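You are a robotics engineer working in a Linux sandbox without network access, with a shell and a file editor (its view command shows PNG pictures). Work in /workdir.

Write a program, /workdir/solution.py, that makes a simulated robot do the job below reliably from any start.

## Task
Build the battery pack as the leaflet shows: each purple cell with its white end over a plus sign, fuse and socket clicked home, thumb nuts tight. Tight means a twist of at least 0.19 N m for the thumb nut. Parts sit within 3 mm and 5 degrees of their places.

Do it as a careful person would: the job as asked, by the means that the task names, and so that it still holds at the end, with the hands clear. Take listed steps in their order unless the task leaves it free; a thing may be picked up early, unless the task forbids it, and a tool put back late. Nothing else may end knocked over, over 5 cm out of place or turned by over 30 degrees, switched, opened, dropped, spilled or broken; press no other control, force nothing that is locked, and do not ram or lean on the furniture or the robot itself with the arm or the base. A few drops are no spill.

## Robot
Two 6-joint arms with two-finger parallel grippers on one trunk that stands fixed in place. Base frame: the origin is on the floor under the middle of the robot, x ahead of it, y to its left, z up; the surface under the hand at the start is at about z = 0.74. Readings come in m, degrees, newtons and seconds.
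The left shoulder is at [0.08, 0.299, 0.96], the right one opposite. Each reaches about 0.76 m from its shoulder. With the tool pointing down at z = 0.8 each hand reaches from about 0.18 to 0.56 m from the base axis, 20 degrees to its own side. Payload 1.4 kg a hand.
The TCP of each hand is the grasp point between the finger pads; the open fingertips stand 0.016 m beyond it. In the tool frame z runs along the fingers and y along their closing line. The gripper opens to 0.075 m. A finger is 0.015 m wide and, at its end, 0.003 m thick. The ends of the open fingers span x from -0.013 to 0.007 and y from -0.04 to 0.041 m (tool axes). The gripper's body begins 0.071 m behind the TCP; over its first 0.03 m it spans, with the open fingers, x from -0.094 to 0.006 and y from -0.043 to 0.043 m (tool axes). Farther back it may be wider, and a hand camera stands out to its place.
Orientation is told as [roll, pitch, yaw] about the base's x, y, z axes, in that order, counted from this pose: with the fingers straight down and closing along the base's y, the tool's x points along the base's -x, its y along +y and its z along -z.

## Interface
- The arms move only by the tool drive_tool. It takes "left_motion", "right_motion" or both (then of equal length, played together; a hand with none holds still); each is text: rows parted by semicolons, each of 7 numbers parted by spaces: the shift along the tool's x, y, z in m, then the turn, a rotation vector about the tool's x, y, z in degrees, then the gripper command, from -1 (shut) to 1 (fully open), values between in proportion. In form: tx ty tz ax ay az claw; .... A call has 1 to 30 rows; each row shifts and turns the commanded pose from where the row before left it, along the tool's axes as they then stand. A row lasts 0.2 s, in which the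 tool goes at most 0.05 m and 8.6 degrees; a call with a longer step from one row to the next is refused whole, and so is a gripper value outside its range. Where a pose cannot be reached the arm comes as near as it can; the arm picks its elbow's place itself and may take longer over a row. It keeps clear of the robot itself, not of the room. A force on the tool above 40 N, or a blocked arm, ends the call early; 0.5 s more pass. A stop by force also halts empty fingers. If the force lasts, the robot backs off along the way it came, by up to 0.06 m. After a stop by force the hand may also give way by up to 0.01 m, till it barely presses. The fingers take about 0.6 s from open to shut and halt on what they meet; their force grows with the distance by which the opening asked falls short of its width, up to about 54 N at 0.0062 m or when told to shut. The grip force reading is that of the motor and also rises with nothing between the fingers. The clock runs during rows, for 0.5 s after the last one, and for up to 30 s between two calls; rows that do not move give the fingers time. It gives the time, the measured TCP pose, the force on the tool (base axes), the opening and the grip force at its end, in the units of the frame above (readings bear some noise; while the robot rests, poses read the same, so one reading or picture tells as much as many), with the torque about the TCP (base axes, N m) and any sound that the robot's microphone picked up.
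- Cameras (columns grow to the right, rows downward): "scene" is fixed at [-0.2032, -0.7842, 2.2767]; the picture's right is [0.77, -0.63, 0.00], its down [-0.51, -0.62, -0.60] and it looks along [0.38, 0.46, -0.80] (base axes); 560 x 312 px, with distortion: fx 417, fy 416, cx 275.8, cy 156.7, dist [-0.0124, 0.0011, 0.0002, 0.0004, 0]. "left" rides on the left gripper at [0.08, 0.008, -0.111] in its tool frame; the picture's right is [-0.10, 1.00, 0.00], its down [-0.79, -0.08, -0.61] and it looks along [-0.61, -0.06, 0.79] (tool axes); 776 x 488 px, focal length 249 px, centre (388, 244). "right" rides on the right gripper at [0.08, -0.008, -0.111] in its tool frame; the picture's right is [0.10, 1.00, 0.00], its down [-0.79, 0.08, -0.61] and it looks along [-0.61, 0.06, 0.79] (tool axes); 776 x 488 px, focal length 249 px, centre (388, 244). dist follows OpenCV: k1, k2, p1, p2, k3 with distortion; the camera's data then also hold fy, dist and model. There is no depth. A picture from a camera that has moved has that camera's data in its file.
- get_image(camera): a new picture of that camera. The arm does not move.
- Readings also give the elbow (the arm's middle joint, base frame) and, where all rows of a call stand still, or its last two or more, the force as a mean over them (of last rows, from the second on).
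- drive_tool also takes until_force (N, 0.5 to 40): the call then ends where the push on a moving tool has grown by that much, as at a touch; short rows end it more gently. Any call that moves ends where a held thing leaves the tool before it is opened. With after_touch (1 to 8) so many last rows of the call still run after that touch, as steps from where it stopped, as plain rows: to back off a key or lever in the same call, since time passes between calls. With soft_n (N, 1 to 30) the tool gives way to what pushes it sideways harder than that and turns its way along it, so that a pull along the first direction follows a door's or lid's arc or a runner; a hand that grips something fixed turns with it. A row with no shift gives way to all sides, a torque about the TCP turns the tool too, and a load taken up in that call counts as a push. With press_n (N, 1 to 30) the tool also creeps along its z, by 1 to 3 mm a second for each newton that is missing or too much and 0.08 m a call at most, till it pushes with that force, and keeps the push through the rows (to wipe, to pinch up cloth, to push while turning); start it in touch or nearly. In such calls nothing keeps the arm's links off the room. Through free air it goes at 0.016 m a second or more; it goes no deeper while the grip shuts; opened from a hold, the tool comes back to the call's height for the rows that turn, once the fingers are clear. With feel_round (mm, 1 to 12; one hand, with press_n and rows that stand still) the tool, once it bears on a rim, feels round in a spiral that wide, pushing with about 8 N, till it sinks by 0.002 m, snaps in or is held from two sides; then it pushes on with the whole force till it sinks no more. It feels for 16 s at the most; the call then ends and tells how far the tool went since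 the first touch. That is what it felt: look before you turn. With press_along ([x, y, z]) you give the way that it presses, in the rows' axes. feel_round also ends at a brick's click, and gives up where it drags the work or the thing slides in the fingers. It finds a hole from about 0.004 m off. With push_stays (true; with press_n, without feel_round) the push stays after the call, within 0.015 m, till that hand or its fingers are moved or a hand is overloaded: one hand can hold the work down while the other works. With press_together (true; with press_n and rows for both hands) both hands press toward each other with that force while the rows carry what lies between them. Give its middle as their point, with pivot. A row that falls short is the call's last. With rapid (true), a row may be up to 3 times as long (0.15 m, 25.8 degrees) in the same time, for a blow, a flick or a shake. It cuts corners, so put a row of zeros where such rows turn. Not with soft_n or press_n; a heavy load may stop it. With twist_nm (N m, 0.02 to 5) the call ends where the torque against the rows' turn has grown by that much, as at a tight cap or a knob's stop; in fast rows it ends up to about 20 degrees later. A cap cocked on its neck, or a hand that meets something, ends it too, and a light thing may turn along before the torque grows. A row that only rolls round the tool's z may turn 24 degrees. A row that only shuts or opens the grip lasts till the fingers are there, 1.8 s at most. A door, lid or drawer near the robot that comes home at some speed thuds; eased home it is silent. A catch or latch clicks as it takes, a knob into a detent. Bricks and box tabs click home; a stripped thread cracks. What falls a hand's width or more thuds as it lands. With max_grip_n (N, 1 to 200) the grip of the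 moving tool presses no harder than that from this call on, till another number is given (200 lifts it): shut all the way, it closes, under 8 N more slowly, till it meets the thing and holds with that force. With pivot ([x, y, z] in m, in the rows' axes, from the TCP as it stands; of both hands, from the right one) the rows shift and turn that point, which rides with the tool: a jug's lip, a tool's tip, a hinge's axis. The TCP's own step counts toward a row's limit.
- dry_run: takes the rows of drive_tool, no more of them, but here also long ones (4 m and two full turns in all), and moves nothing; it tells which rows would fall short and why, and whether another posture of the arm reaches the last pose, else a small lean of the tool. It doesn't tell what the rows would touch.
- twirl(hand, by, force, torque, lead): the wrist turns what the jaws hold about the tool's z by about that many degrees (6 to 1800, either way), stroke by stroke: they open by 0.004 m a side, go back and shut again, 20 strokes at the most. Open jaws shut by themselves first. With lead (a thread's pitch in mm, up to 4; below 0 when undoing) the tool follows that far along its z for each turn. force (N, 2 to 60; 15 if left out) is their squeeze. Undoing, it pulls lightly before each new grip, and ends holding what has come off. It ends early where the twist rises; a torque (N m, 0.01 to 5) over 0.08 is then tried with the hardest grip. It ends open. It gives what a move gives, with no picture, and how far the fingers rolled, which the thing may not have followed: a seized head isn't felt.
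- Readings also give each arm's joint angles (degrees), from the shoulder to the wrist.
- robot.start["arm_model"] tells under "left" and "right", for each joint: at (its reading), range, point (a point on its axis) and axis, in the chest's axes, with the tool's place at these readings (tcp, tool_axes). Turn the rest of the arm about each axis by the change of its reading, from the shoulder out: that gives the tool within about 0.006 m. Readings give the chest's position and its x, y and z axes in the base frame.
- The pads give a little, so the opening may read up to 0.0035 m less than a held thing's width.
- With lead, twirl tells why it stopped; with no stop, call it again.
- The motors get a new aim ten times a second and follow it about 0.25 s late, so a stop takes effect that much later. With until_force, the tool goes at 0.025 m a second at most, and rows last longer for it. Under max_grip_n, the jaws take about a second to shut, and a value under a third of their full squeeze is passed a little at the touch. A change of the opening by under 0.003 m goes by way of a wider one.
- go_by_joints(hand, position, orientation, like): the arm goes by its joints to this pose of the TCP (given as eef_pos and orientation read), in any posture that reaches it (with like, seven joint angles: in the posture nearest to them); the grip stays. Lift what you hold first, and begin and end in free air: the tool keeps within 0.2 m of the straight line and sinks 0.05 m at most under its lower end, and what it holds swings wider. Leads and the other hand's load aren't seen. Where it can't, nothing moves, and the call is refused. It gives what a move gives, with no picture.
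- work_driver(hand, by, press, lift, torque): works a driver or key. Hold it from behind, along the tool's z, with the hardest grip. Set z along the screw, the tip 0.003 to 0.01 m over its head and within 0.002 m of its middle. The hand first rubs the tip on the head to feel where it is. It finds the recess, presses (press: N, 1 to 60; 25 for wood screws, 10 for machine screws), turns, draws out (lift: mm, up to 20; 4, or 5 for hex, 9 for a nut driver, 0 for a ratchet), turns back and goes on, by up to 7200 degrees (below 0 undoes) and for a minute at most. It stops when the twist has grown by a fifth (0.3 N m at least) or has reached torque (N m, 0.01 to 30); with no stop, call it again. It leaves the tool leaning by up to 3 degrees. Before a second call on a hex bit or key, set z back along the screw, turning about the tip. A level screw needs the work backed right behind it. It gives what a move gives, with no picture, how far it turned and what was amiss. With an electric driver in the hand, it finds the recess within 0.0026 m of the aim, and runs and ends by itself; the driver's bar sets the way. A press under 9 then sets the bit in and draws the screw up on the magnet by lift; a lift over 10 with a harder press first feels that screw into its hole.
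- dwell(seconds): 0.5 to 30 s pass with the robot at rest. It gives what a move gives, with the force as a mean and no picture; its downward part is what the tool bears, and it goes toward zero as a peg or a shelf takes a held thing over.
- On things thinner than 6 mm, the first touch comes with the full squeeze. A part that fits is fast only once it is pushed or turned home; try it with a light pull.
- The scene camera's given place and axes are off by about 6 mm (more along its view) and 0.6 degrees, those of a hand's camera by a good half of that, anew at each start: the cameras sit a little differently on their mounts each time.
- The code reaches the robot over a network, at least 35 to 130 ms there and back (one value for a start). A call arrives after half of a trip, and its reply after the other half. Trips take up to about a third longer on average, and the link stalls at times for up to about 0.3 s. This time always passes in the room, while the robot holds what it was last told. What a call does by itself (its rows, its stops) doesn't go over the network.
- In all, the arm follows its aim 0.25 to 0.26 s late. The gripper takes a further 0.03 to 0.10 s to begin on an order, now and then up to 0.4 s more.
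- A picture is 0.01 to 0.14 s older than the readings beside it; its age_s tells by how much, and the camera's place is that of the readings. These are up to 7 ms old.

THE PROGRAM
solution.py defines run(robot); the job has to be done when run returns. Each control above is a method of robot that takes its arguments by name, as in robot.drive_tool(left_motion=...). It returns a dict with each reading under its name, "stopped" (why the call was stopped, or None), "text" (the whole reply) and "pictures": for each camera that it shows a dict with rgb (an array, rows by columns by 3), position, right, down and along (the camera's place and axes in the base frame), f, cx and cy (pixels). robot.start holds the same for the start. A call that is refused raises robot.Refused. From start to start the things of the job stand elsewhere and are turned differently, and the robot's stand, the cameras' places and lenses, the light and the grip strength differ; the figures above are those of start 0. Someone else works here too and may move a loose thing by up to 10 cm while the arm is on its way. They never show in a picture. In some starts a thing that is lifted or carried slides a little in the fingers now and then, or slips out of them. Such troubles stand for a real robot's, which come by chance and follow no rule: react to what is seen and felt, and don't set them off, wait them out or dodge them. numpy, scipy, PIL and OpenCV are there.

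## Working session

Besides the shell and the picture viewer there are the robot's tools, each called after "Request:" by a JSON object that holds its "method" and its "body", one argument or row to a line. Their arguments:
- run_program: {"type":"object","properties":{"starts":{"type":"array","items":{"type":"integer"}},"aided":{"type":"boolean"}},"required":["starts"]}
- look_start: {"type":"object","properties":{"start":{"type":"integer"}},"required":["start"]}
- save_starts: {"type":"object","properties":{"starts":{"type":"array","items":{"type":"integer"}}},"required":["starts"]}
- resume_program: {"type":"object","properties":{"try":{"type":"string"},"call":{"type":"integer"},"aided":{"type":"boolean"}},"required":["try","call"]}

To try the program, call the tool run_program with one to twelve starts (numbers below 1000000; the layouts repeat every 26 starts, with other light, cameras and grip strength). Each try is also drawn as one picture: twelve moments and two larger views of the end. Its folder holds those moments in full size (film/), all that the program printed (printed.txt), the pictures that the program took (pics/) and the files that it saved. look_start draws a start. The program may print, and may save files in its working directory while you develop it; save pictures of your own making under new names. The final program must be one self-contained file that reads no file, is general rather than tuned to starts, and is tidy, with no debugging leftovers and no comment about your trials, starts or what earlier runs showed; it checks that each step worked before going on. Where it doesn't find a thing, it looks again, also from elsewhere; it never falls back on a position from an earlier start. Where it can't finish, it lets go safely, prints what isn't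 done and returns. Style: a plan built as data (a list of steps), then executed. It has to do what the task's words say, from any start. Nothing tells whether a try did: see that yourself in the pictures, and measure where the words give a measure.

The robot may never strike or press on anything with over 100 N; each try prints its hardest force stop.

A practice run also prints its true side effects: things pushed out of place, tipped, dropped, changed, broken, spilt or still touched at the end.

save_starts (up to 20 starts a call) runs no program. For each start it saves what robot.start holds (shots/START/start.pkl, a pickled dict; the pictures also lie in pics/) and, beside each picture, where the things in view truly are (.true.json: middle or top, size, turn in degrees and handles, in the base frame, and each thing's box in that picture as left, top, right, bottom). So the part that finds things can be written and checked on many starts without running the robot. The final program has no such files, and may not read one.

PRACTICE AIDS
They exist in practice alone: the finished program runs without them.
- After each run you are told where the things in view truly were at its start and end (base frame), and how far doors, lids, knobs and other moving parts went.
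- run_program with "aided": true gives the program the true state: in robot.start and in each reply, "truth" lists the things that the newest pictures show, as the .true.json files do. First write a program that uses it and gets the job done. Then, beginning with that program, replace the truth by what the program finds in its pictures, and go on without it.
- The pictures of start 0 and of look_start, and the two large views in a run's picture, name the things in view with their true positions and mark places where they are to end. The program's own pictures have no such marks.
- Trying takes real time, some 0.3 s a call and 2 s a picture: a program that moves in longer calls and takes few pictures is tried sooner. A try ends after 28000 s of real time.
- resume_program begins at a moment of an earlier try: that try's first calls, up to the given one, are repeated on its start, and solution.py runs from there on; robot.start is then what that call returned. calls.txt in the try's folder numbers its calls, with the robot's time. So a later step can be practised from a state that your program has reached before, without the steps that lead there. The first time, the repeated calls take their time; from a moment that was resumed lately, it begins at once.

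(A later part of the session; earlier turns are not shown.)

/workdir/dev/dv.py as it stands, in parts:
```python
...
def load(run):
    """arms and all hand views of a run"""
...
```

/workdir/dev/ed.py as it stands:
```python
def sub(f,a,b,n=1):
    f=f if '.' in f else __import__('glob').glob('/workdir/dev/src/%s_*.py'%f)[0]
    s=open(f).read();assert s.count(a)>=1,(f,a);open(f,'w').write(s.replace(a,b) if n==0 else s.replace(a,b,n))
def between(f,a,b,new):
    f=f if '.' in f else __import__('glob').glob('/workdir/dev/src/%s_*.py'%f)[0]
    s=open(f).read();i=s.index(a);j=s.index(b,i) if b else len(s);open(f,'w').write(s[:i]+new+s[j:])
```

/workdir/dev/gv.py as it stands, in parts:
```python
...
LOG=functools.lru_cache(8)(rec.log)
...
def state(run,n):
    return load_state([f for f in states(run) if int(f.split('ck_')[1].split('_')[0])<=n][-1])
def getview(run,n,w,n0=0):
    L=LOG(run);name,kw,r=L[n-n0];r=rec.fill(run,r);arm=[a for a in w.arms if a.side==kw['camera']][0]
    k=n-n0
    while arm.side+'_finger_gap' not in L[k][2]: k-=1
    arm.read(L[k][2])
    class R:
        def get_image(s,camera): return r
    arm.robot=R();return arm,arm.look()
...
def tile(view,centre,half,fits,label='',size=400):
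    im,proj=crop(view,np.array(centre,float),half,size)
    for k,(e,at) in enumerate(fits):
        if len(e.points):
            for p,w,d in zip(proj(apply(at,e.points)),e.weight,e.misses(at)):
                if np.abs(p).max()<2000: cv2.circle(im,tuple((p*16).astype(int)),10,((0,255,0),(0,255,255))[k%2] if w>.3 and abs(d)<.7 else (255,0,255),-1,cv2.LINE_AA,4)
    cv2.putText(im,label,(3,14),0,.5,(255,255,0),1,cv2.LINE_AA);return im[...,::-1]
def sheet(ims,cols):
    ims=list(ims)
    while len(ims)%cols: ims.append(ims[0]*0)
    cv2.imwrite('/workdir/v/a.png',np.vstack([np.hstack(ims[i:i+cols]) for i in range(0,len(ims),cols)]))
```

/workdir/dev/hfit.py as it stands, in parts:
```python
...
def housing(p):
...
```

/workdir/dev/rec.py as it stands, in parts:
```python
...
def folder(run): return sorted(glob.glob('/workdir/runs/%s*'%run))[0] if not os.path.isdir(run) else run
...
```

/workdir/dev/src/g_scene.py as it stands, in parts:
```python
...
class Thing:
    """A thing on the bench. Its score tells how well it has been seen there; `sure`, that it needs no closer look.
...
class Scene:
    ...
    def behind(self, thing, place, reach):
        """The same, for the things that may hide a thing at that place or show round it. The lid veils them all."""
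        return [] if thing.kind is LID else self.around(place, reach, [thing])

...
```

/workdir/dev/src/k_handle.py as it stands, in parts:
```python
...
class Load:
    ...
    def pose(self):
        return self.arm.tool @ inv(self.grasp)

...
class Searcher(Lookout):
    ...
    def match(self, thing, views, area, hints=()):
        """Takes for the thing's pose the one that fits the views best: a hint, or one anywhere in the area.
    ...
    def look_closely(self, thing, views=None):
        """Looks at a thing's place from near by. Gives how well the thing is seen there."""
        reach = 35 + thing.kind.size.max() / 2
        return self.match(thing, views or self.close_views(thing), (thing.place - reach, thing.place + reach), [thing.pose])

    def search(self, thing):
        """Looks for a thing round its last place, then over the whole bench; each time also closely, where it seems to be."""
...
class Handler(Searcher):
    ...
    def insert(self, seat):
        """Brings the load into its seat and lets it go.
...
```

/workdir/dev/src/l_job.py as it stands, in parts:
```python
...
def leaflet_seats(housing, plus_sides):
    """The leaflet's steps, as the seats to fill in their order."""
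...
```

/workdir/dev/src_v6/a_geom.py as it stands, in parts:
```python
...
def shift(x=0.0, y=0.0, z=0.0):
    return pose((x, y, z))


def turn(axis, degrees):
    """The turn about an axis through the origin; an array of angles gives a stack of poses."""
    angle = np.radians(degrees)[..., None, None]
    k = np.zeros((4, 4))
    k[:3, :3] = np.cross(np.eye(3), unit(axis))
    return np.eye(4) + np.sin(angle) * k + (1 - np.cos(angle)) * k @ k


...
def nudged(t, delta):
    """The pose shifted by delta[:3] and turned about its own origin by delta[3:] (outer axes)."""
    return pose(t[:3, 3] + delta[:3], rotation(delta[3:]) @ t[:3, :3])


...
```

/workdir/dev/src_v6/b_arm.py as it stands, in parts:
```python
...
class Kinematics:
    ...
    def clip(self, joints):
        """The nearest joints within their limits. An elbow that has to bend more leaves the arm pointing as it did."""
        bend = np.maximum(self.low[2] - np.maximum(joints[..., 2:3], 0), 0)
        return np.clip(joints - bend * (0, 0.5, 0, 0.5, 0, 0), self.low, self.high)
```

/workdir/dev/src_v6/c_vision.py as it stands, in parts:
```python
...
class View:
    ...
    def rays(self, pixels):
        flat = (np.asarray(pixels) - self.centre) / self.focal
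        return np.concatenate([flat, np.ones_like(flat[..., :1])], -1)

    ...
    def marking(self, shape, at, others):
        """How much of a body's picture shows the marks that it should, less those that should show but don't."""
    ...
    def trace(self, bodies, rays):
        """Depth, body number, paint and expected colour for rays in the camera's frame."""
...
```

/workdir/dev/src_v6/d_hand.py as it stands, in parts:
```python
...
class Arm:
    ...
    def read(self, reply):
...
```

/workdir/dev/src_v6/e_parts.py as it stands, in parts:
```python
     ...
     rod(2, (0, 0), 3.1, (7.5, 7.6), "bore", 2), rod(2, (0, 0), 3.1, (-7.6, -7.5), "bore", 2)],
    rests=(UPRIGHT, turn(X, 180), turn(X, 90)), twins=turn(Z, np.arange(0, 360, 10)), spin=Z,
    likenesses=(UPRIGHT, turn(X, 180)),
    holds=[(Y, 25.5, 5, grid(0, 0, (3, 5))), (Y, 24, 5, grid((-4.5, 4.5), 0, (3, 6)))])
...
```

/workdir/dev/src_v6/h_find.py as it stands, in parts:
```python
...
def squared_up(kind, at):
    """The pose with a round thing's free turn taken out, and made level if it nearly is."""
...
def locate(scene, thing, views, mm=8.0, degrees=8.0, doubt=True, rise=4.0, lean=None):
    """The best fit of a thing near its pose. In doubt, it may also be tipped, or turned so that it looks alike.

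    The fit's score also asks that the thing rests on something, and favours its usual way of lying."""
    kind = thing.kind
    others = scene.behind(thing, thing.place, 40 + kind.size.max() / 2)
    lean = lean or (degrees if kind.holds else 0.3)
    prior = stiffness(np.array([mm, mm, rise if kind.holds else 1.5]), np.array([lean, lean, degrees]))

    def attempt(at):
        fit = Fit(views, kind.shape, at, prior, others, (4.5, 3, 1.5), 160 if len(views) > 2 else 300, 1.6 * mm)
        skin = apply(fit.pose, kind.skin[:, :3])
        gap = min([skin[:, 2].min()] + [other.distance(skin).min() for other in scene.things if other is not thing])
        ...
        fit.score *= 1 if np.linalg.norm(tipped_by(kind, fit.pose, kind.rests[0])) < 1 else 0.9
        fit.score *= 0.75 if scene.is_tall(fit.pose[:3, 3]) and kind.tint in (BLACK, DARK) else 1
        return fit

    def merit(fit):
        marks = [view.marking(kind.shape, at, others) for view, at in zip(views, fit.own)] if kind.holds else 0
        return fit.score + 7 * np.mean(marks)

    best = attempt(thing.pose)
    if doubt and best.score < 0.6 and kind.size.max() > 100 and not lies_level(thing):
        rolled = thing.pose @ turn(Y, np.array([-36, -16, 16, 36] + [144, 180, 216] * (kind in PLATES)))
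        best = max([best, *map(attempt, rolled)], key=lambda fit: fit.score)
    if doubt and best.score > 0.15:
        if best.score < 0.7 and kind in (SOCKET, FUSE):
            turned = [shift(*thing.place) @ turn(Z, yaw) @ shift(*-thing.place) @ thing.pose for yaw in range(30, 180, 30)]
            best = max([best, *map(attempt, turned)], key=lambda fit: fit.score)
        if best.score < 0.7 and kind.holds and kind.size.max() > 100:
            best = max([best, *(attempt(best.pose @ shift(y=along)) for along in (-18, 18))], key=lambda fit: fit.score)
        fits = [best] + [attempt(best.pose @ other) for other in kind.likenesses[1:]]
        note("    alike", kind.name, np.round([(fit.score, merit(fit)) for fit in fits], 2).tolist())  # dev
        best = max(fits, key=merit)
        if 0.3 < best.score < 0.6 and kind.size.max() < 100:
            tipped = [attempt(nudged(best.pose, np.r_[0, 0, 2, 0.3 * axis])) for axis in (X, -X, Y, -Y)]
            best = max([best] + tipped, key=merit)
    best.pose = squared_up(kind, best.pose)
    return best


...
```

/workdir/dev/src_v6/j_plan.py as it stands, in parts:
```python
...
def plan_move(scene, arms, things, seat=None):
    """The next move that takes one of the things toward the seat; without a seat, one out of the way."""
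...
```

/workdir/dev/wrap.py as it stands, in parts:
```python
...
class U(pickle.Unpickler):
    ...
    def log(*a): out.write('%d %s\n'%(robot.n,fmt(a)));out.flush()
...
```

View /workdir/v/a.png

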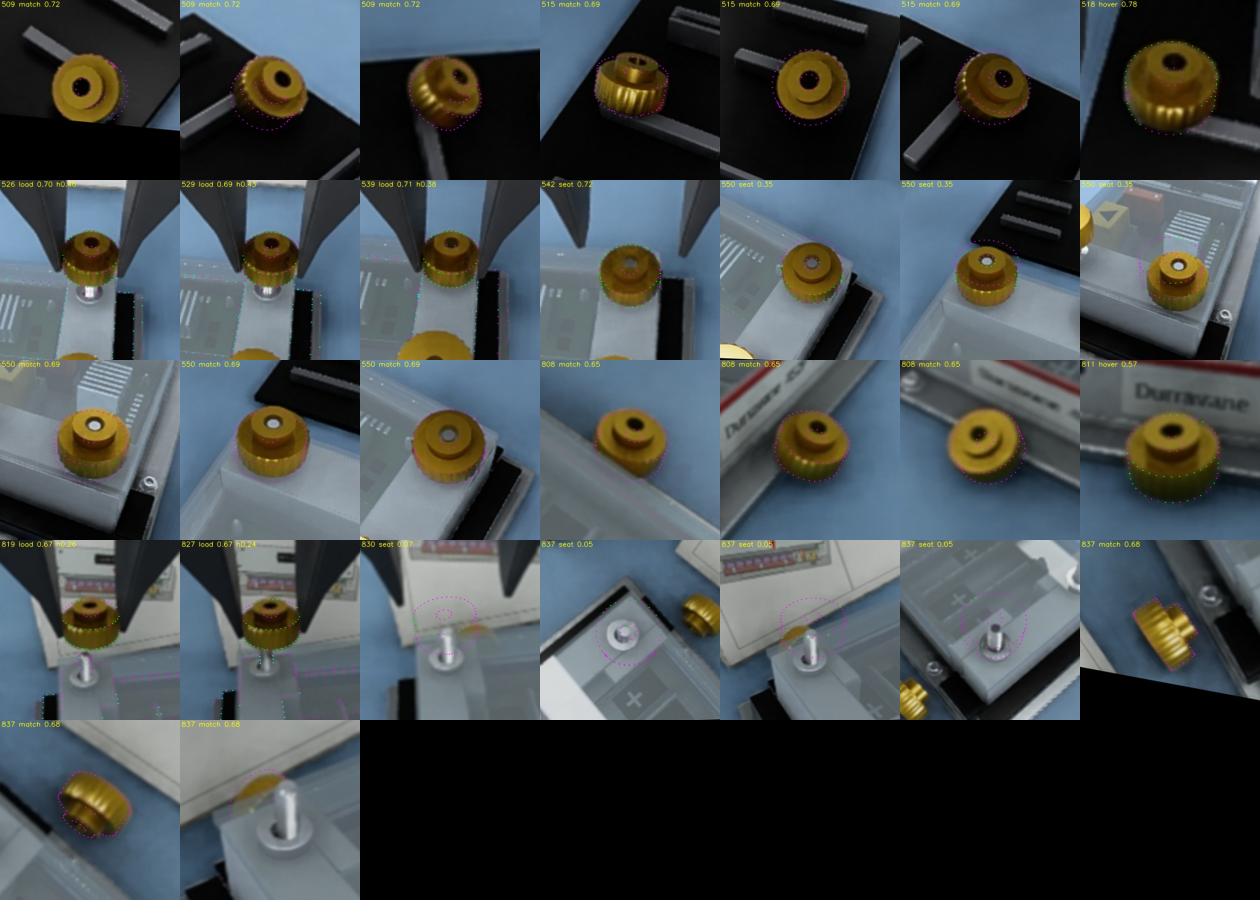

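```bash
cd /workdir/dev; sed -n 1,300p src/c_vision.py; cat gv.py; sed -n 1,22p src/e_parts.py | cut -c1-140
```

```text
from a_geom import *  # dev

# ---------------------------------------------------------------- fitting shapes to pictures

UNSEEN, OTHER, BENCH, PALE, GREY, DARK, BLACK, RED, ORANGE, YELLOW, GREEN, BLUE, PURPLE = range(13)
# What things are made of: a typical colour, and the tints that it shows in pictures, the usual one first.
PAINTS = {
    "background": ((110, 150, 185), (UNSEEN, *range(1, 13))),
    "hand": ((50, 52, 58), (UNSEEN, DARK, BLACK, GREY)),
    "plastic": ((185, 188, 192), (GREY, PALE, DARK)),
    "base": ((150, 152, 155), (GREY, PALE, DARK)),
    "floor": ((120, 122, 126), (GREY, PALE, DARK)),
    "steel": ((215, 215, 220), (GREY, PALE, DARK, BENCH, OTHER)),
    "white": ((225, 226, 228), (GREY, PALE)),
    "hole": ((100, 125, 150), (UNSEEN, *range(1, 13))),
    "ink": ((22, 22, 24), (BLACK, DARK)),
    "slate": ((62, 65, 72), (DARK, BLACK, GREY)),
    "red": ((200, 50, 45), (RED,)),
    "blue": ((40, 75, 170), (BLUE,)),
    "purple": ((135, 70, 190), (PURPLE,)),
    "orange": ((220, 100, 30), (ORANGE, RED)),
    "yellow": ((205, 175, 25), (YELLOW,)),
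    "brass": ((150, 115, 25), (YELLOW, ORANGE, BLACK, OTHER)),
    "bore": ((50, 30, 5), (UNSEEN, *range(1, 13))),
    "green": ((50, 115, 65), (GREEN,))}
PAINT_COLOURS = np.array([colour for colour, _ in PAINTS.values()], float)
PAINT_TINTS = np.array([np.isin(np.arange(13), tints) for _, tints in PAINTS.values()])
LIKELY_TINTS = np.array([np.isin(np.arange(13), tints[:2]) for _, tints in PAINTS.values()])
LIKELY_TINTS[0, [BENCH, PALE]] = True
USUAL_TINTS = np.array([tints[0] for _, tints in PAINTS.values()])


@functools.lru_cache(maxsize=64)
def paint_numbers(shape):
    return np.array([list(PAINTS).index(name) for name in shape.paints])


class View:
    """A picture, with the camera's pose and the shapes of the hand that hide part of it."""

    def __init__(self, picture, camera):
        self.rgb = cv2.GaussianBlur(np.ascontiguousarray(picture["rgb"]), (0, 0), 0.6)
        self.focal = picture["f"]
        self.centre = np.array([picture["cx"], picture["cy"]]) - 0.5
        self.camera = camera
        self.riders, self.sighting, self.balance, self.contrast = [], None, np.ones(3, np.float32), 1.0

    def pixels(self, local):
        return local[..., :2] / np.maximum(local[..., 2:], 1e-6) * self.focal + self.centre

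    def project(self, points):
        return self.pixels(apply(inv(self.camera), points))

    def rays(self, pixels):
        flat = (np.asarray(pixels) - self.centre) / self.focal
        return np.concatenate([flat, np.ones_like(flat[..., :1])], -1)

    def on_level(self, pixels, height):
        """Where the pixels' rays meet the level plane at that height."""
        rays = self.rays(pixels) @ self.camera[:3, :3].T
        return self.camera[:3, 3] + rays * (height - self.camera[2, 3]) / np.minimum(rays[..., 2:], -1e-6)

    def inside(self, pixels, margin=3):
        return ((pixels > margin) & (pixels < np.array(self.rgb.shape[1::-1]) - 1 - margin)).all(-1)

    def sample(self, pixels):
        if not pixels.size:
            return np.zeros((*pixels.shape[:-1], 3))
        pixels = pixels.astype(np.float32)
        return cv2.remap(self.rgb, pixels[..., 0], pixels[..., 1], cv2.INTER_LINEAR,
                         borderMode=cv2.BORDER_REPLICATE).astype(np.float32)

    def tints(self):
        """The kind of colour at each pixel."""
        hue, saturation, value = cv2.split(cv2.cvtColor(self.rgb * self.balance / 185, cv2.COLOR_RGB2HSV))
        bluish = (hue > 192) & (hue < 232)
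        vivid = (saturation > 0.42) & (value > 0.22)
        rules = {RED: vivid & ((hue < 11) | (hue > 335)),
                 ORANGE: vivid & (hue < 31),
                 YELLOW: vivid & (hue < 64),
                 GREEN: (saturation > 0.25) & (value > 0.2) & (hue > 108) & (hue < 175),
                 PURPLE: (saturation > 0.25) & (value > 0.22) & (hue > 245) & (hue < 310),
                 BLUE: vivid & (hue > 200) & (hue < 245) & (saturation > 0.63),
                 BLACK: value < 0.2,
                 BENCH: bluish & (saturation > 0.27) & (value > 0.5),
                 DARK: (value < 0.55) & (saturation < 0.36),
                 PALE: bluish & (saturation > 0.15),
                 GREY: saturation < 0.2}
        tints = np.select(list(rules.values()), list(rules), OTHER).astype(np.uint8)
        rows, columns = tints.shape
        coarse = np.mgrid[2:rows:4, 2:columns:4][::-1].transpose(1, 2, 0)
        hand = (self.trace([], self.rays(coarse.reshape(-1, 2)))[1] >= 0).reshape(coarse.shape[:2])
        hand = cv2.dilate(hand.astype(np.uint8), np.ones((3, 3), np.uint8))
        tints[cv2.resize(hand, (columns, rows), interpolation=cv2.INTER_NEAREST) > 0] = UNSEEN
        return tints

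    def tints_at(self, points):
        local = apply(inv(self.camera), points)
        pixels = self.pixels(local)
        seen = (local[..., 2] > 20) & self.inside(pixels, 0)
        column, row = np.moveaxis(np.rint(pixels * seen[..., None]).astype(int), -1, 0)
        return np.where(seen, self.tints[row, column], UNSEEN)

    def marking(self, shape, at, others):
        """How much of a body's picture shows the marks that it should, less those that should show but don't."""
        corners = self.project(apply(at, shape.corners))
        pixels = grid(*np.linspace(corners.min(0), corners.max(0), 36).T)
        pixels = pixels[self.inside(pixels)]
        _, which, paint, _ = self.trace([(shape, at), *others], self.rays(pixels))
        own = paint_numbers(shape)[0]
        plain, marks = (which == 0) & (paint == own), (which == 0) & (paint != own)
        if not (plain.any() and marks.any()):
            return 0.0
        strength = self.sample(pixels[None])[0] * self.balance @ (PAINT_COLOURS[own] - PAINT_COLOURS[own].mean())
        return (0.6 - np.clip(strength[marks] / max(np.median(strength[plain]), 1), 0, 1.2)).sum() / (which == 0).sum()

    def trace(self, bodies, rays):
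        """Depth, body number, paint and expected colour for rays in the camera's frame."""
        depth, which = np.full(len(rays), np.inf), np.full(len(rays), -1)
        paint, light = np.zeros(len(rays), int), np.ones(len(rays))
        bodies = list(bodies) + [(shape, self.camera @ at) for shape, at in self.riders]
        for number, (shape, at) in enumerate(bodies):
            eye = inv(at) @ self.camera
            turned = rays @ eye[:3, :3].T
            near = np.flatnonzero(shape.may_meet(eye[:3, 3], turned))
            if len(near):
                reach, solid, normal = shape.cast(eye[:3, 3], turned[near])
                first = reach < depth[near]
                hit = near[first]
                depth[hit], which[hit] = reach[first], number
                paint[hit] = paint_numbers(shape)[solid[first]]
                light[hit] = 0.7 + 0.3 * normal[first] @ at[2, :3]
        return depth, which, paint, PAINT_COLOURS[paint] * light[:, None]


def colour_balance(views):
    """Gains that give the bench its usual colour in the pictures of one camera."""
    colours = []
    for view in views:
        pixels = view.project(view.camera[:3, 3] * [1, 1, 0] + grid(range(-60, 121, 10), range(-150, 151, 10), 0))
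        colours.append(view.sample(pixels[None, view.inside(pixels)])[0])
    colours = np.vstack(colours).astype(np.float32)
    hue, saturation, value = cv2.cvtColor(colours[None], cv2.COLOR_RGB2HSV)[0].T
    bench = (hue > 185) & (hue < 235) & (saturation > 0.22) & (saturation < 0.62) & (value > 80)
    bench &= saturation >= np.percentile(saturation[bench], 30)
    return (PAINT_COLOURS[0] / np.median(colours[bench], 0)).astype(np.float32)


class Edges:
    """The edges of one body that a view should show, and what lies on either side of each.

    Of a body in the hand's shade, any face may be the darker one."""

    SIDES = np.array([1, -1])[:, None, None]

    def __init__(self, view, shape, at, others=(), most=700, margin=3.0, shaded=False):
        self.view, self.shaded = view, shaded
        seen = inv(view.camera) @ at
        points, tangents = shape.outline(inv(seen)[:3, 3])
        local = apply(seen, points)
        keep = np.flatnonzero((local[:, 2] > 25) & view.inside(view.pixels(local)))
        runs = np.abs(tangents[keep]).argmax(1)
        rare_first = np.random.default_rng(0).random(len(keep)) * np.bincount(runs, minlength=3)[runs]
        keep = keep[np.argsort(rare_first)[:4 * most]]
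        bodies = [(shape, at)] + list(others)
        depth = view.trace(bodies, local[keep] / local[keep, 2:])[0]
        keep = keep[depth > local[keep, 2] - 0.08]
        pixels = view.pixels(local[keep])
        run = view.pixels(local[keep] + 0.1 * tangents[keep] @ seen[:3, :3].T) - pixels
        normals = unit(run[:, ::-1] * [1, -1])
        probes = (pixels + self.SIDES * normals).reshape(-1, 2)
        depth, which, paint, colour = (a.reshape(2, len(keep), *a.shape[1:])
                                       for a in view.trace(bodies, view.rays(probes)))
        colour = np.where(paint[..., None] == 0, view.sample(pixels + margin * self.SIDES * normals),
                          colour / view.balance)
        step = colour[0] - colour[1]
        covered = ((which > 0) & (depth < local[keep, 2] - 1.5)).any(0)
        plain = (np.linalg.norm(step, axis=1) > 40) | (which < 0).any(0)
        good = np.flatnonzero(plain & ~covered & (which == 0).any(0))[:most]
        self.index, self.paint = keep[good], paint[:, good]
        self.points, self.normals, self.step = points[self.index], normals[good], step[good]
        self.found, self.weight = pixels[good], np.zeros(len(good))

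    def tints_agree(self, at, moves):
        """For each move in the picture, side and edge: whether the tint there is what it should be."""
        allowed = PAINT_TINTS[self.paint]
        allowed[..., [OTHER, DARK, BLACK]] |= self.shaded
        for side in (0, 1):
            bare = np.flatnonzero(self.paint[side] == 0)
            allowed[side, bare, USUAL_TINTS[self.paint[1 - side, bare]]] = False
        probes = self.view.project(apply(at, self.points)) + np.where(
            self.paint == 0, 2.6, 1.6 + 0.7 * self.shaded)[..., None] * self.SIDES * self.normals
        column, row = np.moveaxis(np.rint(probes).astype(int) + np.array(moves, int)[:, None, None], -1, 0)
        rows, columns = self.view.tints.shape
        tints = self.view.tints[row.clip(0, rows - 1), column.clip(0, columns - 1)]
        return allowed[[[0], [1]], np.arange(len(self.points)), tints]

    def slid(self, at, mm):
        """The pose, moved across the view by `mm` at most, at which the tints agree best."""
        if len(self.points) < 8:
            return at
        middle = apply(at, self.points.mean(0))
        scale = apply(inv(self.view.camera), middle)[2] / self.view.focal
        stride = max(1, int(mm / scale / 6))
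        moves = grid(*[np.arange(-7, 8) * stride] * 2)
        moves = moves[np.hypot(*moves.T) * scale < mm]
        score = self.tints_agree(at, moves).mean((1, 2)) - 0.003 * np.hypot(*moves.T) * scale
        return shift(*self.view.camera[:3, :2] @ moves[score.argmax()] * scale) @ at

    def search(self, at, reach):
        """Finds each edge within `reach` pixels of where the pose puts it."""
        pixels = self.view.project(apply(at, self.points))
        offsets = np.arange(-reach - 1, reach + 1.1, 0.5)
        profile = self.view.sample(pixels[:, None] + offsets[:, None] * self.normals[:, None])
        change = (profile[:, 2:] - profile[:, :-2]) / self.view.contrast
        slope = (change * unit(self.step)[:, None]).sum(2)
        if self.shaded:
            slope = np.where((self.paint[0] == self.paint[1])[:, None], np.abs(slope), slope)
        slope *= np.clip(slope / (np.linalg.norm(change, axis=2) + 1e-6) / 0.7, 0, 1)
        before, here, after = slope[:, :-2], slope[:, 1:-1], slope[:, 2:]
        offsets = offsets[2:-2]
        full = 0.3 * np.maximum(np.linalg.norm(self.step, axis=1, keepdims=True), 30)
        strength = np.minimum(here / full, 1) * ((here > before) & (here >= after) & (here > 4))
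        peak = (strength * np.exp(-0.7 * (offsets / reach) ** 2)).argmax(1)
        pick = np.arange(len(peak)), peak
        bend = np.minimum(before[pick] - 2 * here[pick] + after[pick], -1e-6)
        fine = np.clip(0.25 * (before[pick] - after[pick]) / bend, -0.3, 0.3)
        self.found = pixels + (offsets[peak] + fine)[:, None] * self.normals
        self.weight = np.clip((strength[pick] - 0.15) / 0.5, 0, 1)

    def misses(self, at):
        return ((self.view.project(apply(at, self.points)) - self.found) * self.normals).sum(1)

    def equations(self, at, scale):
        """Robust normal equations for a nudge of the body's pose."""
        world = apply(at, self.points)
        local = apply(inv(self.view.camera), world)
        slant = (self.normals * local[:, :2]).sum(1) / local[:, 2]
        rate = (np.c_[self.normals, -slant] * self.view.focal / local[:, 2:]) @ self.view.camera[:3, :3].T
        jacobian = np.c_[rate, np.cross(world - at[:3, 3], rate)]
        miss = self.misses(at)
        weight = self.weight / (1 + (miss / scale) ** 2) ** 2
        return (jacobian.T * weight) @ jacobian, -(jacobian.T * weight) @ miss

    def support(self, at):
        return (self.weight / (1 + (self.misses(at) / 0.9) ** 4)).sum()


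def stiffness(mm, degrees, axes=np.eye(3)):
    """The information matrix of a pose that is known to so many mm and degrees along the axes."""
    spread = np.r_[np.ones(3) * mm, np.radians(np.ones(3) * degrees)]
    frame = np.kron(np.eye(2), axes)
    return frame @ np.diag(spread ** -2.0) @ frame.T


class Fit:
    """The pose of a shape that best matches the edges in the views, starting from a guess.

    Where there are several views, each may see the shape a little off, as its camera is.
    With `slide`, the colours first place it in each view, within so many mm."""

    def __init__(self, views, shape, guess, prior, others=(), reaches=(6, 3, 1.5), most=700, slide=0, shaded=False):
        own = [Edges(view, shape, guess, others, 120).slid(guess, slide) if slide else guess for view in views]
        at = own[0] if len(views) == 1 else guess
        firm = stiffness(1.4, 0.3) if len(views) > 1 else stiffness(0.003, 0.001)
        for stage, reach in enumerate(reaches):
            if stage == 0 or np.abs(difference(at, traced) * [1, 1, 1, 40, 40, 40]).max() > 1:
                traced = at
                self.edges = [Edges(view, shape, seen, others, most, reach + 1, shaded)
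                              for view, seen in zip(views, own)]
            for _ in range(2):
                for edges, seen in zip(self.edges, own):
                    edges.search(seen, reach)
                for scale in (0.8 * reach, 0.5 * reach):
                    terms = [edges.equations(seen, scale) for edges, seen in zip(self.edges, own)]
                    normals, pulls = np.array([t[0] for t in terms]), np.array([t[1] for t in terms])[..., None]
                    gaps = difference(np.array(own), at)[..., None]
                    apart = np.linalg.norm(gaps[:, :3], axis=1, keepdims=True)
                    tie = firm / (1 + (apart / max(3, np.median(apart))) ** 2)
                    gains = np.linalg.inv(normals + tie)
                    self.information = (tie @ gains @ normals).sum(0)
                    pull = (tie @ gains @ (pulls + normals @ gaps)).sum(0)[:, 0] + prior @ difference(guess, at)
                    step = np.linalg.solve(self.information + prior, pull)
                    steps = gains @ (pulls + tie @ (step[:, None] - gaps))
                    at, own = nudged(at, step), [nudged(seen, delta[:, 0]) for seen, delta in zip(own, steps)]
        self.pose, self.own = at, own
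        self.count = sum(len(edges.points) for edges in self.edges)
        self.support = sum(edges.support(seen) for edges, seen in zip(self.edges, own))
        self.share = self.support / max(self.count, 1)

    def agreement(self):
        """The share of the edges that have the right tints on both sides."""
        return sum(edges.tints_agree(seen, [(0, 0)]).all(1).sum()
                   for edges, seen in zip(self.edges, self.own)) / max(self.count, 1)


class Overhead:
    """The views merged into maps of a patch of the bench, as if seen from straight above."""
"""views of a run, offline"""
from wrap import *
from l_job import *
import rec,functools
LOG=functools.lru_cache(8)(rec.log)
def first_n(run):
    return int(open(folder(run)+'/log.txt').readline().split()[0]) if 'resume' in open(folder(run)+'/calls.txt').read() else 0
def state(run,n):
    return load_state([f for f in states(run) if int(f.split('ck_')[1].split('_')[0])<=n][-1])
def getview(run,n,w,n0=0):
    L=LOG(run);name,kw,r=L[n-n0];r=rec.fill(run,r);arm=[a for a in w.arms if a.side==kw['camera']][0]
    k=n-n0
    while arm.side+'_finger_gap' not in L[k][2]: k-=1
    arm.read(L[k][2])
    class R:
        def get_image(s,camera): return r
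    arm.robot=R();return arm,arm.look()
def truth_at(run,n,key,n0=0):
    L=LOG(run);k=n-n0
    while not any(key in t['name'] for t in L[k][2].get('truth') or []): k-=1
    return [(np.array(t['centre'])*1e3-[0,0,740],t.get('yaw'),t.get('tilt')) for t in L[k][2]['truth'] if key in t['name']]
def meas(run):
    f=open(folder(run)+'/meas.pkl','rb');M=[]
    try:
        while 1: M.append(pickle.load(f))
    except EOFError: return M
def tile(view,centre,half,fits,label='',size=400):
    im,proj=crop(view,np.array(centre,float),half,size)
    for k,(e,at) in enumerate(fits):
        if len(e.points):
            for p,w,d in zip(proj(apply(at,e.points)),e.weight,e.misses(at)):
                if np.abs(p).max()<2000: cv2.circle(im,tuple((p*16).astype(int)),10,((0,255,0),(0,255,255))[k%2] if w>.3 and abs(d)<.7 else (255,0,255),-1,cv2.LINE_AA,4)
    cv2.putText(im,label,(3,14),0,.5,(255,255,0),1,cv2.LINE_AA);return im[...,::-1]
def sheet(ims,cols):
    ims=list(ims)
    while len(ims)%cols: ims.append(ims[0]*0)
    cv2.imwrite('/workdir/v/a.png',np.vstack([np.hstack(ims[i:i+cols]) for i in range(0,len(ims),cols)]))
from c_vision import *  # dev

# ---------------------------------------------------------------- the housing
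# Its frame: the origin under the middle of its jig, x toward the blue wall, y toward the cell bay.

JIG_LIFT = 2.0
FLOOR = 7.6
CELL_YS = 118.2 - 22.22 * np.arange(8)
PLUS_SIDES = (1, 1, -1, -1, 1, 1, -1, -1)
STUDS = grid((27.25, -27.25), (144.1, -144.1))


def housing_shape():
    solids = [box((-58.4, 58.4), (-176.2, 176.2), (0, 3), "base", 6),
              box((-40, 40), (-131, 130.9), (3, FLOOR), "floor", 0),
              box((-42.9, 42.9), (139.1, 157.2), (3, 41.4), "plastic", 3),
              box((-42.9, 42.9), (-157.2, -131), (3, 41.4), "plastic", 3),
              box((-42.9, 42.9), (130.9, 139.1), (3, 26.5), "plastic"),
              box((-40, 40), (-54.7, -50), (FLOOR, 26.5), "plastic"),
              box((-40, 40), (-58.3, -54.7), (FLOOR, 34.8), "plastic"),
              box((0, 4.9), (-124.8, -64.6), (FLOOR, 19.5), "plastic"),
              box((-36.4, -8), (-80, -74.7), (FLOOR, 20.3), "ink", 2),
```

```bash
cd /workdir/dev; cat > n1.py <<'E'
"""collect close views of nuts: (views, pose guess, upside down?)"""
from gv import *
import re,glob,os
out=[]
for run in ['037_start3','037_start5','037_start16','037_start17','037_start13','034_start20','033_start14','033_start18','031_start2','031_start1','031_start10','030_start8']:
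    try: lines=open(folder(run)+'/log.txt').read().split('\n')
    except Exception: continue
    if 'resume' in open(folder(run)+'/calls.txt').read(): continue
    L=LOG(run)
    for i,l in enumerate(lines):
        m=re.match(r'(\d+)\s+match nut',l)
        if not m: continue
        n=int(m.group(1));mv=next((x for x in lines[i+1:i+4] if ' move nut ' in x),None)
        if not mv: continue
        place=np.array([float(v) for v in re.search(r'\[(.*?)\]',mv).group(1).split()])
        w=state(run,n);ks=[k for k in range(n-7,n+1) if L[k][0]=='get_image'][-3:]
        views=[]
        for k in ks:
            arm,v=getview(run,k,w);v.arm=None;views.append(v)
        sc=w.scene;sc.things=[t for t in sc.things if not(t.kind is NUT and (np.linalg.norm(t.place-place)<30 or t not in w.placed))]
        out.append((run,n,views,place,[(t.kind.name,t.pose) for t in sc.things]))
        print(run,n,place,ks)
pickle.dump([(r,n,p) for r,n,v,p,s in out],open('/tmp/nuts.pkl','wb'))
sheet([tile(v[0],p,24,[],'%s %d'%(r[1:3]+r[9:],n),130) for r,n,v,p,s in out],9)
E
python n1.py 2>&1 | tail -50 | awk '{printf "%s %s | ",$1,$2}'
```

```text
037_start3 399 | 037_start3 424 | 037_start3 430 | 037_start3 461 | 037_start3 491 | 037_start3 802 | 037_start3 808 | 037_start3 938 | 037_start3 944 | 037_start5 393 | 037_start5 400 | 037_start5 509 | 037_start5 515 | 037_start5 611 | 037_start5 624 | 037_start5 797 | 037_start5 803 | 037_start16 585 | 037_start16 591 | 037_start16 678 | 037_start16 691 | 037_start17 1304 | 037_start17 1329 | 037_start17 1335 | 037_start17 1381 | 037_start17 1387 | 037_start17 1478 | 037_start17 1484 | 037_start17 1663 | 037_start17 1669 | 037_start13 1058 | 034_start20 994 | 034_start20 1011 | 034_start20 1017 | 034_start20 1030 | 034_start20 1047 | 034_start20 1053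 | 034_start20 1069 | 034_start20 1075 | 033_start14 771 | 033_start18 821 | 033_start18 834 | 033_start18 840 | 033_start18 853 | 
```

View /workdir/v/a.png

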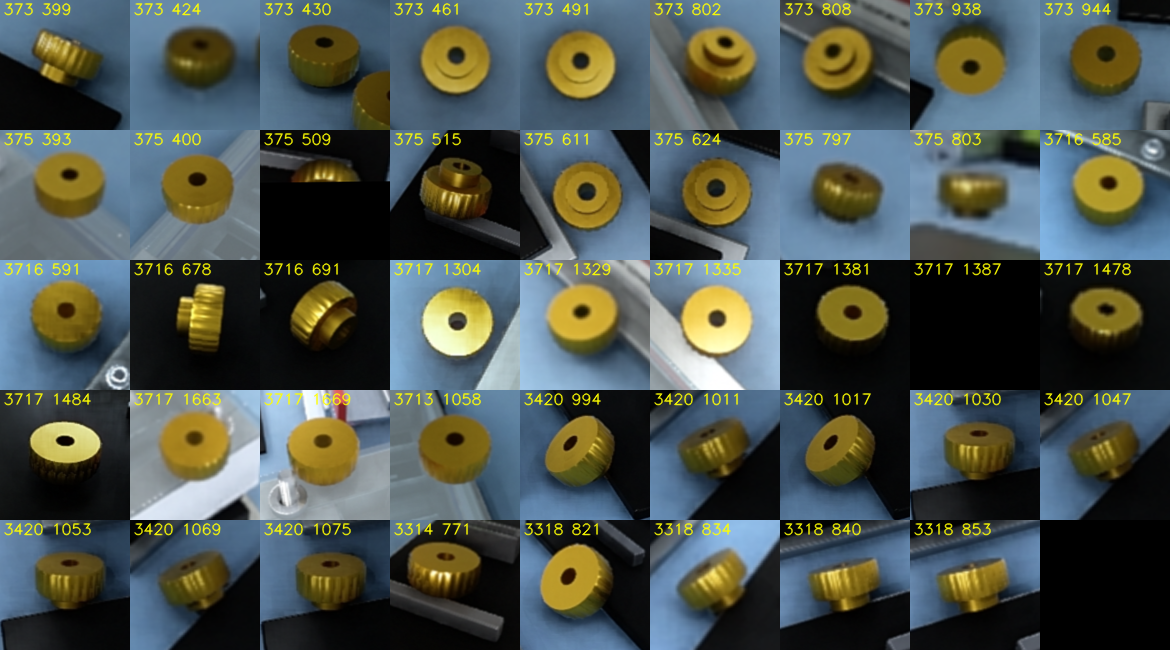

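```bash
cd /workdir/dev; cp -r src src_v7; cat > /tmp/e.py <<'E'
import sys;sys.path.insert(0,'/workdir/dev')
from ed import *
sub('e','''    rests=(UPRIGHT, turn(X, 180), turn(X, 90)), twins=turn(Z, np.arange(0, 360, 10)), spin=Z,
    likenesses=(UPRIGHT, turn(X, 180)),''','''    rests=(UPRIGHT, turn(Y, 180), turn(Y, 90), turn(Y, 42)), twins=turn(Z, np.arange(0, 360, 10)), spin=Z,
    likenesses=(UPRIGHT, shift(z=2.65) @ turn(Y, 180) @ shift(z=-2.65)),''')
sub('c','''        _, which, paint, _ = self.trace([(shape, at), *others], self.rays(pixels))
        own =''','''        _, which, paint, colour = self.trace([(shape, at), *others], self.rays(pixels))
        own =''')
sub('c','''        return (0.6 - np.clip(strength[marks] / max(np.median(strength[plain]), 1), 0, 1.2)).sum() / (which == 0).sum()
''','''        self.last = strength, plain, colour  # dev
        return (0.6 - np.clip(strength[marks] / max(np.median(strength[plain]), 1), 0, 1.2)).sum() / (which == 0).sum()
''')
E
python /tmp/e.py; cat > n2.py <<'E'
from gv import *
import time
S=pickle.load(open('/tmp/nuts.pkl','rb'));D=[]
down={('037_start3',n) for n in (461,491,802,808)}|{('037_start5',n) for n in (509,515,611,624)}
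for run,n,place in S:
    L=LOG(run);w=state(run,n);views=[getview(run,k,w)[1] for k in [k for k in range(n-7,n+1) if L[k][0]=='get_image'][-3:]]
    if min(np.linalg.norm(v.camera[:3,3]-place) for v in views)>230: continue
    sc=w.scene;sc.things=[t for t in sc.things if not(t.kind is NUT and np.linalg.norm(t.place-place)<30)]
    t=Thing(NUT,pose(place));w.load=None
    t0=time.time();s=w.look_closely(t,views);up=np.degrees(np.arccos(t.pose[2,2]))
    if up>90: t.pose=t.pose@NUT.likenesses[1]
    row=[]
    for flip in NUT.likenesses:
        f=locate(sc,Thing(NUT,t.pose@flip),views,doubt=False);others=sc.behind(t,t.place,55);mk=[];un=[]
        for v,at in zip(views,f.own):
            v.last=None;mk.append(v.marking(NUT.shape,at,others))
            if v.last is None: continue
            st,plain,col=v.last;vals,cnt=np.unique(col[plain,0].round(2),return_counts=True);face=plain&(col[:,0].round(2)==vals[cnt.argmax()])
            d=np.abs(st[face]/np.median(st[face])-1);un.append(np.clip(d-.08,0,.2).sum()/plain.sum())
        row.append('%.2f mk %.2f un %.3f tilt %3.0f z %4.1f'%(f.score,7*np.mean(mk),np.mean(un or [0]),np.degrees(np.arccos(f.pose[2,2])),f.pose[2,3]))
    print(run[1:3]+run[9:],n,'DOWN' if (run,n) in down else '    ','%.2f %3.0f'%(s,up),' | '.join(row),flush=True)
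E
python n2.py 2>&1 | grep -v "^ *[0-9]* *match\|alike"
```

```text
373 399      0.75  42 0.75 mk 0.03 un 0.018 tilt  42 z 13.4 | 0.44 mk -0.03 un 0.025 tilt 129 z 14.4
373 430      0.84   0 0.83 mk 0.07 un 0.021 tilt   0 z  8.5 | 0.50 mk -0.11 un 0.025 tilt 180 z 13.6
373 461 DOWN 0.70 180 0.69 mk -0.07 un 0.057 tilt   0 z  4.9 | 0.69 mk 0.06 un 0.039 tilt 180 z  9.9
373 491 DOWN 0.71 180 0.74 mk -0.03 un 0.052 tilt   0 z  4.1 | 0.71 mk 0.08 un 0.036 tilt 180 z  9.3
373 808 DOWN 0.65  21 0.66 mk -0.14 un 0.053 tilt  20 z  7.7 | 0.62 mk 0.04 un 0.034 tilt 159 z 12.3
/workdir/dev/n2.py:20: RuntimeWarning: invalid value encountered in arccos
  row.append('%.2f mk %.2f un %.3f tilt %3.0f z %4.1f'%(f.score,7*np.mean(mk),np.mean(un or [0]),np.degrees(np.arccos(f.pose[2,2])),f.pose[2,3]))
373 944      0.85   0 0.85 mk 0.09 un 0.019 tilt nan z  7.9 | 0.56 mk -0.10 un 0.023 tilt 180 z 13.3
/workdir/dev/n2.py:10: RuntimeWarning: invalid value encountered in arccos
  t0=time.time();s=w.look_closely(t,views);up=np.degrees(np.arccos(t.pose[2,2]))
375 393      0.84 nan 0.84 mk 0.02 un 0.028 tilt nan z 55.6 | 0.59 mk -0.03 un 0.030 tilt 180 z 60.5
375 400      0.79   0 0.78 mk 0.10 un 0.012 tilt   0 z 55.1 | 0.53 mk -0.11 un 0.017 tilt 180 z 60.7
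375 509 DOWN 0.73  24 0.71 mk -0.07 un 0.052 tilt  24 z 14.7 | 0.70 mk 0.04 un 0.041 tilt 155 z 19.6
375 515 DOWN 0.69  23 0.69 mk -0.03 un 0.058 tilt  22 z 16.3 | 0.65 mk 0.13 un 0.046 tilt 152 z 19.9
375 611 DOWN 0.66 180 0.60 mk -0.05 un 0.054 tilt   0 z  2.2 | 0.66 mk 0.10 un 0.041 tilt 180 z  7.5
375 624 DOWN 0.67 180 0.60 mk -0.05 un 0.062 tilt   0 z  2.2 | 0.66 mk 0.10 un 0.047 tilt 180 z  7.6
3716 585      0.84   0 0.84 mk 0.03 un 0.024 tilt   0 z  7.3 | 0.60 mk -0.09 un 0.027 tilt 180 z 12.4
3716 591      0.81   0 0.81 mk 0.02 un 0.024 tilt   0 z  6.7 | 0.57 mk -0.13 un 0.029 tilt 180 z 12.0
3716 678      0.60  90 0.61 mk 0.05 un 0.054 tilt  90 z 20.0 | 0.55 mk 0.03 un 0.068 tilt  90 z 21.2
3716 691      0.62  90 0.57 mk -0.08 un 0.068 tilt  90 z 20.8 | 0.61 mk 0.04 un 0.040 tilt  90 z 20.6
3717 1304      0.72   0 0.71 mk 0.05 un 0.076 tilt   0 z  8.2 | 0.54 mk -0.06 un 0.079 tilt 180 z 13.1
3717 1335      0.79 nan 0.79 mk 0.05 un 0.053 tilt nan z  7.7 | 0.57 mk -0.09 un 0.055 tilt 180 z 12.7
3717 1381      0.86   0 0.86 mk 0.03 un 0.057 tilt   0 z 14.1 | 0.69 mk -0.07 un 0.058 tilt 180 z 19.4
3717 1387      0.00   0 0.00 mk 0.00 un 0.000 tilt   0 z 14.0 | 0.00 mk 0.00 un 0.000 tilt 180 z 19.3
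3717 1478      0.80   0 0.75 mk -0.01 un 0.055 tilt   0 z 17.1 | 0.57 mk -0.14 un 0.020 tilt 180 z 19.2
3717 1484      0.78   0 0.78 mk 0.11 un 0.017 tilt   0 z 13.8 | 0.51 mk -0.13 un 0.020 tilt 180 z 19.1
3717 1663      0.77   0 0.76 mk -0.04 un 0.022 tilt   0 z 68.9 | 0.50 mk -0.06 un 0.026 tilt 180 z 74.0
3717 1669      0.76   0 0.76 mk 0.03 un 0.018 tilt   0 z 74.5 | 0.56 mk -0.09 un 0.022 tilt 180 z 79.5
3713 1058      0.75   0 0.75 mk 0.09 un 0.015 tilt nan z 55.0 | 0.51 mk -0.12 un 0.020 tilt 180 z 60.7
3420 994      0.78  42 0.82 mk 0.08 un 0.016 tilt  42 z 11.5 | 0.60 mk 0.01 un 0.017 tilt 139 z 13.6
3420 1017      0.78  42 0.81 mk 0.08 un 0.016 tilt  42 z 10.7 | 0.61 mk 0.01 un 0.019 tilt 139 z 13.7
3420 1030      0.75  36 0.87 mk 0.06 un 0.026 tilt  42 z 11.9 | 0.58 mk -0.02 un 0.035 tilt 143 z 14.4
3420 1053      0.83  42 0.87 mk 0.06 un 0.027 tilt  42 z 11.4 | 0.63 mk 0.03 un 0.030 tilt 138 z 15.1
3420 1075      0.87  42 0.87 mk 0.06 un 0.027 tilt  42 z 11.7 | 0.60 mk -0.02 un 0.032 tilt 138 z 14.6
3314 771      0.78   6 0.78 mk 0.02 un 0.015 tilt   6 z 14.9 | 0.52 mk -0.10 un 0.020 tilt 174 z 20.0
3318 821      0.74  42 0.76 mk 0.03 un 0.017 tilt  46 z 10.9 | 0.60 mk -0.06 un 0.022 tilt 136 z 14.2
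3318 840      0.74  42 0.78 mk 0.10 un 0.029 tilt  48 z 10.5 | 0.56 mk -0.00 un 0.032 tilt 136 z 14.0
3318 853      0.72  42 0.74 mk 0.01 un 0.016 tilt  42 z  9.8 | 0.62 mk -0.07 un 0.021 tilt 133 z 14.8
```

```bash
cd /workdir/dev; cat > /tmp/e.py <<'E'
import sys;sys.path.insert(0,'/workdir/dev')
from ed import *
sub('c','''        self.last = strength, plain, colour  # dev
''','')
sub('c','''        _, which, paint, colour = self.trace([(shape, at), *others], self.rays(pixels))
        own =''','''        _, which, paint, _ = self.trace([(shape, at), *others], self.rays(pixels))
        own =''')
between('h','        fits = [best] + [attempt(best.pose @ other)','    best.pose = squared_up(kind, best.pose)','''        best = likeliest(best)
        if 0.3 < best.score < (0.72 if kind is NUT else 0.6) and kind.size.max() < 100:
            tipped = max((attempt(nudged(best.pose, np.r_[0, 0, 2, 0.3 * axis])) for axis in (X, -X, Y, -Y)), key=merit)
            best = likeliest(tipped) if merit(tipped) > merit(best) else best
        if kind is NUT:
            best.score = merit(best)
''')
sub('h','''    best = attempt(thing.pose)
    if doubt and best.score < 0.6''','''    def likeliest(fit):
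        return max([fit] + [attempt(fit.pose @ other) for other in kind.likenesses[1:]], key=merit)

    best = attempt(thing.pose)
    if doubt and best.score < 0.6''')
sub('h','''    The fit's score also asks that the thing rests on something, and favours its usual way of lying."""''','''    The fit's score also asks that the thing rests on something, and favours its usual way of lying.
    A nut's outline is much the same either way up, so its score also asks for the bore in the right place."""''')
E
python /tmp/e.py; sed -n 66,90p src/h_find.py; cat > n2.py <<'E'
from gv import *
import time
S=pickle.load(open('/tmp/nuts.pkl','rb'));D=[]
down={('037_start3',n) for n in (461,491,802,808)}|{('037_start5',n) for n in (509,515,611,624)}
for run,n,place in S:
    L=LOG(run);w=state(run,n);views=[getview(run,k,w)[1] for k in [k for k in range(n-7,n+1) if L[k][0]=='get_image'][-3:]]
    sc=w.scene;sc.things=[t for t in sc.things if not(t.kind is NUT and np.linalg.norm(t.place-place)<30)]
    t=Thing(NUT,pose(place));w.load=None
    t0=time.time();s=w.look_closely(t,views);up=np.degrees(np.arccos(np.clip(t.pose[2,2],-1,1)))
    print('RES',run[1:3]+run[9:],n,'DOWN' if (run,n) in down else '','%.2f %3.0f z%.0f %.0fs'%(s,up,t.place[2],time.time()-t0),end=' | ',flush=True)
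E
python n2.py 2>&1 | grep -o "RES[^|]*|" | sed 's/RES//' | tr -d '\n'
```

```text
    def likeliest(fit):
        return max([fit] + [attempt(fit.pose @ other) for other in kind.likenesses[1:]], key=merit)

    best = attempt(thing.pose)
    if doubt and best.score < 0.6 and kind.size.max() > 100 and not lies_level(thing):
        rolled = thing.pose @ turn(Y, np.array([-36, -16, 16, 36] + [144, 180, 216] * (kind in PLATES)))
        best = max([best, *map(attempt, rolled)], key=lambda fit: fit.score)
    if doubt and best.score > 0.15:
        if best.score < 0.7 and kind in (SOCKET, FUSE):
            turned = [shift(*thing.place) @ turn(Z, yaw) @ shift(*-thing.place) @ thing.pose for yaw in range(30, 180, 30)]
            best = max([best, *map(attempt, turned)], key=lambda fit: fit.score)
        if best.score < 0.7 and kind.holds and kind.size.max() > 100:
            best = max([best, *(attempt(best.pose @ shift(y=along)) for along in (-18, 18))], key=lambda fit: fit.score)
        best = likeliest(best)
        if 0.3 < best.score < (0.72 if kind is NUT else 0.6) and kind.size.max() < 100:
            tipped = max((attempt(nudged(best.pose, np.r_[0, 0, 2, 0.3 * axis])) for axis in (X, -X, Y, -Y)), key=merit)
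            best = likeliest(tipped) if merit(tipped) > merit(best) else best
        if kind is NUT:
            best.score = merit(best)
    best.pose = squared_up(kind, best.pose)
    return best


def clash(thing, others):
    """Whether one of the others, of the same colour, is where the thing would be."""
 373 399  0.79  42 z13 6s | 373 424  0.90   0 z8 0s | 373 430  0.91   0 z9 0s | 373 461 DOWN 0.75 180 z10 1s | 373 491 DOWN 0.79 180 z9 1s | 373 802 DOWN 0.66 157 z12 11s | 373 808 DOWN 0.67 159 z12 13s | 373 938  0.84   0 z6 0s | 373 944  0.94   0 z8 0s | 375 393  0.87   0 z56 0s | 375 400  0.88   0 z55 0s | 375 509 DOWN 0.79 156 z20 1s | 375 515 DOWN 0.76 152 z20 1s | 375 611 DOWN 0.76 180 z8 1s | 375 624 DOWN 0.76 180 z8 1s | 375 797  0.79   6 z6 0s | 375 803  0.78  15 z8 6s | 3716 585  0.86   0 z7 0s | 3716 591  0.83   0 z7 0s | 3716 678  0.67  90 z20 9s | 3716 691  0.67  90 z20 7s | 3717 1304  0.77   0 z8 0s | 3717 1329  0.67   0 z8 11s | 3717 1335  0.84   0 z8 0s | 3717 1381  0.89   0 z14 0s | 3717 1387  0.00   0 z14 5s | 3717 1478  0.87   0 z14 0s | 3717 1484  0.89   0 z14 0s | 3717 1663  0.73   0 z69 0s | 3717 1669  0.71   0 z69 1s | 3713 1058  0.84   0 z55 0s | 3420 994  0.83  42 z11 8s | 3420 1011  0.71  24 z8 1s | 3420 1017  0.72  33 z9 1s | 3420 1030  0.94  42 z12 1s | 3420 1047  0.71  42 z10 1s | 3420 1053  0.93  42 z11 1s | 3420 1069  0.71  35 z10 2s | 3420 1075  0.94  42 z11 1s | 3314 771  0.80   6 z15 0s | 3318 821  0.75  42 z10 2s | 3318 834  0.67  37 z9 11s | 3318 840  0.77  42 z10 1s | 3318 853  0.73  42 z10 8s |
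```

```bash
cd /workdir/dev; cat > n3.py <<'E'
from gv import *
import time
w=state('037_start3',400);sc=w.scene;seats=leaflet_seats(w.housing.pose,w.plus)
for place in [(360,40),(232,42),(560,-300),(640,-200),(400,-520)]:
  t=Thing(NUT,shift(*place)@turn(Z,33)@NUT.all_rests[1]);sc.things.append(t)
  for k in range(4):
    t0=time.time()
    try: m=plan_move(sc,w.arms,[t],seats[15])
    except Trouble as e: print('RES',e);break
    print('RES',place,k,'tilt',np.degrees(np.arccos(np.clip(t.pose[2,2],-1,1))).round(),t.place.round(),m.arm.side,'hand tilt',np.degrees(np.arccos(-(t.pose@m.turned@m.grasp)[2,2])).round(),None if m.spare is None else np.degrees(np.arccos(-(m.spare@m.grasp)[2,2])).round(),'%.0fs'%(time.time()-t0))
    if m.spare is None: break
    t.pose=squared_up(NUT,m.spare)
  sc.things.remove(t)
E
python n3.py 2>&1 | grep "RES\|relay\|Error" | cut -c1-150
```

```text
RES (360, 40) 0 tilt 180.0 [360.  40.   8.] left hand tilt 35.0 55.0 7s
RES (360, 40) 1 tilt 90.0 [365.  35.  12.] left hand tilt 5.0 43.0 8s
RES (360, 40) 2 tilt 42.0 [365.  80.  10.] left hand tilt 27.0 None 1s
RES (232, 42) 0 tilt 180.0 [232.  42.   8.] right hand tilt 35.0 55.0 6s
RES (232, 42) 1 tilt 90.0 [365.  55.  12.] left hand tilt 35.0 None 6s
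RES (560, -300) 0 tilt 180.0 [ 560. -300.    8.] right hand tilt 0.0 0.0 27s
RES (560, -300) 1 tilt 180.0 [365. -60.   8.] right hand tilt 35.0 55.0 5s
RES (560, -300) 2 tilt 90.0 [335. 110.  12.] left hand tilt 35.0 None 6s
RES no hand can take the nut
RES (400, -520) 0 tilt 180.0 [ 400. -520.    8.] right hand tilt 35.0 55.0 5s
RES (400, -520) 1 tilt 90.0 [290. -70.  12.] left hand tilt 36.0 None 6s
```

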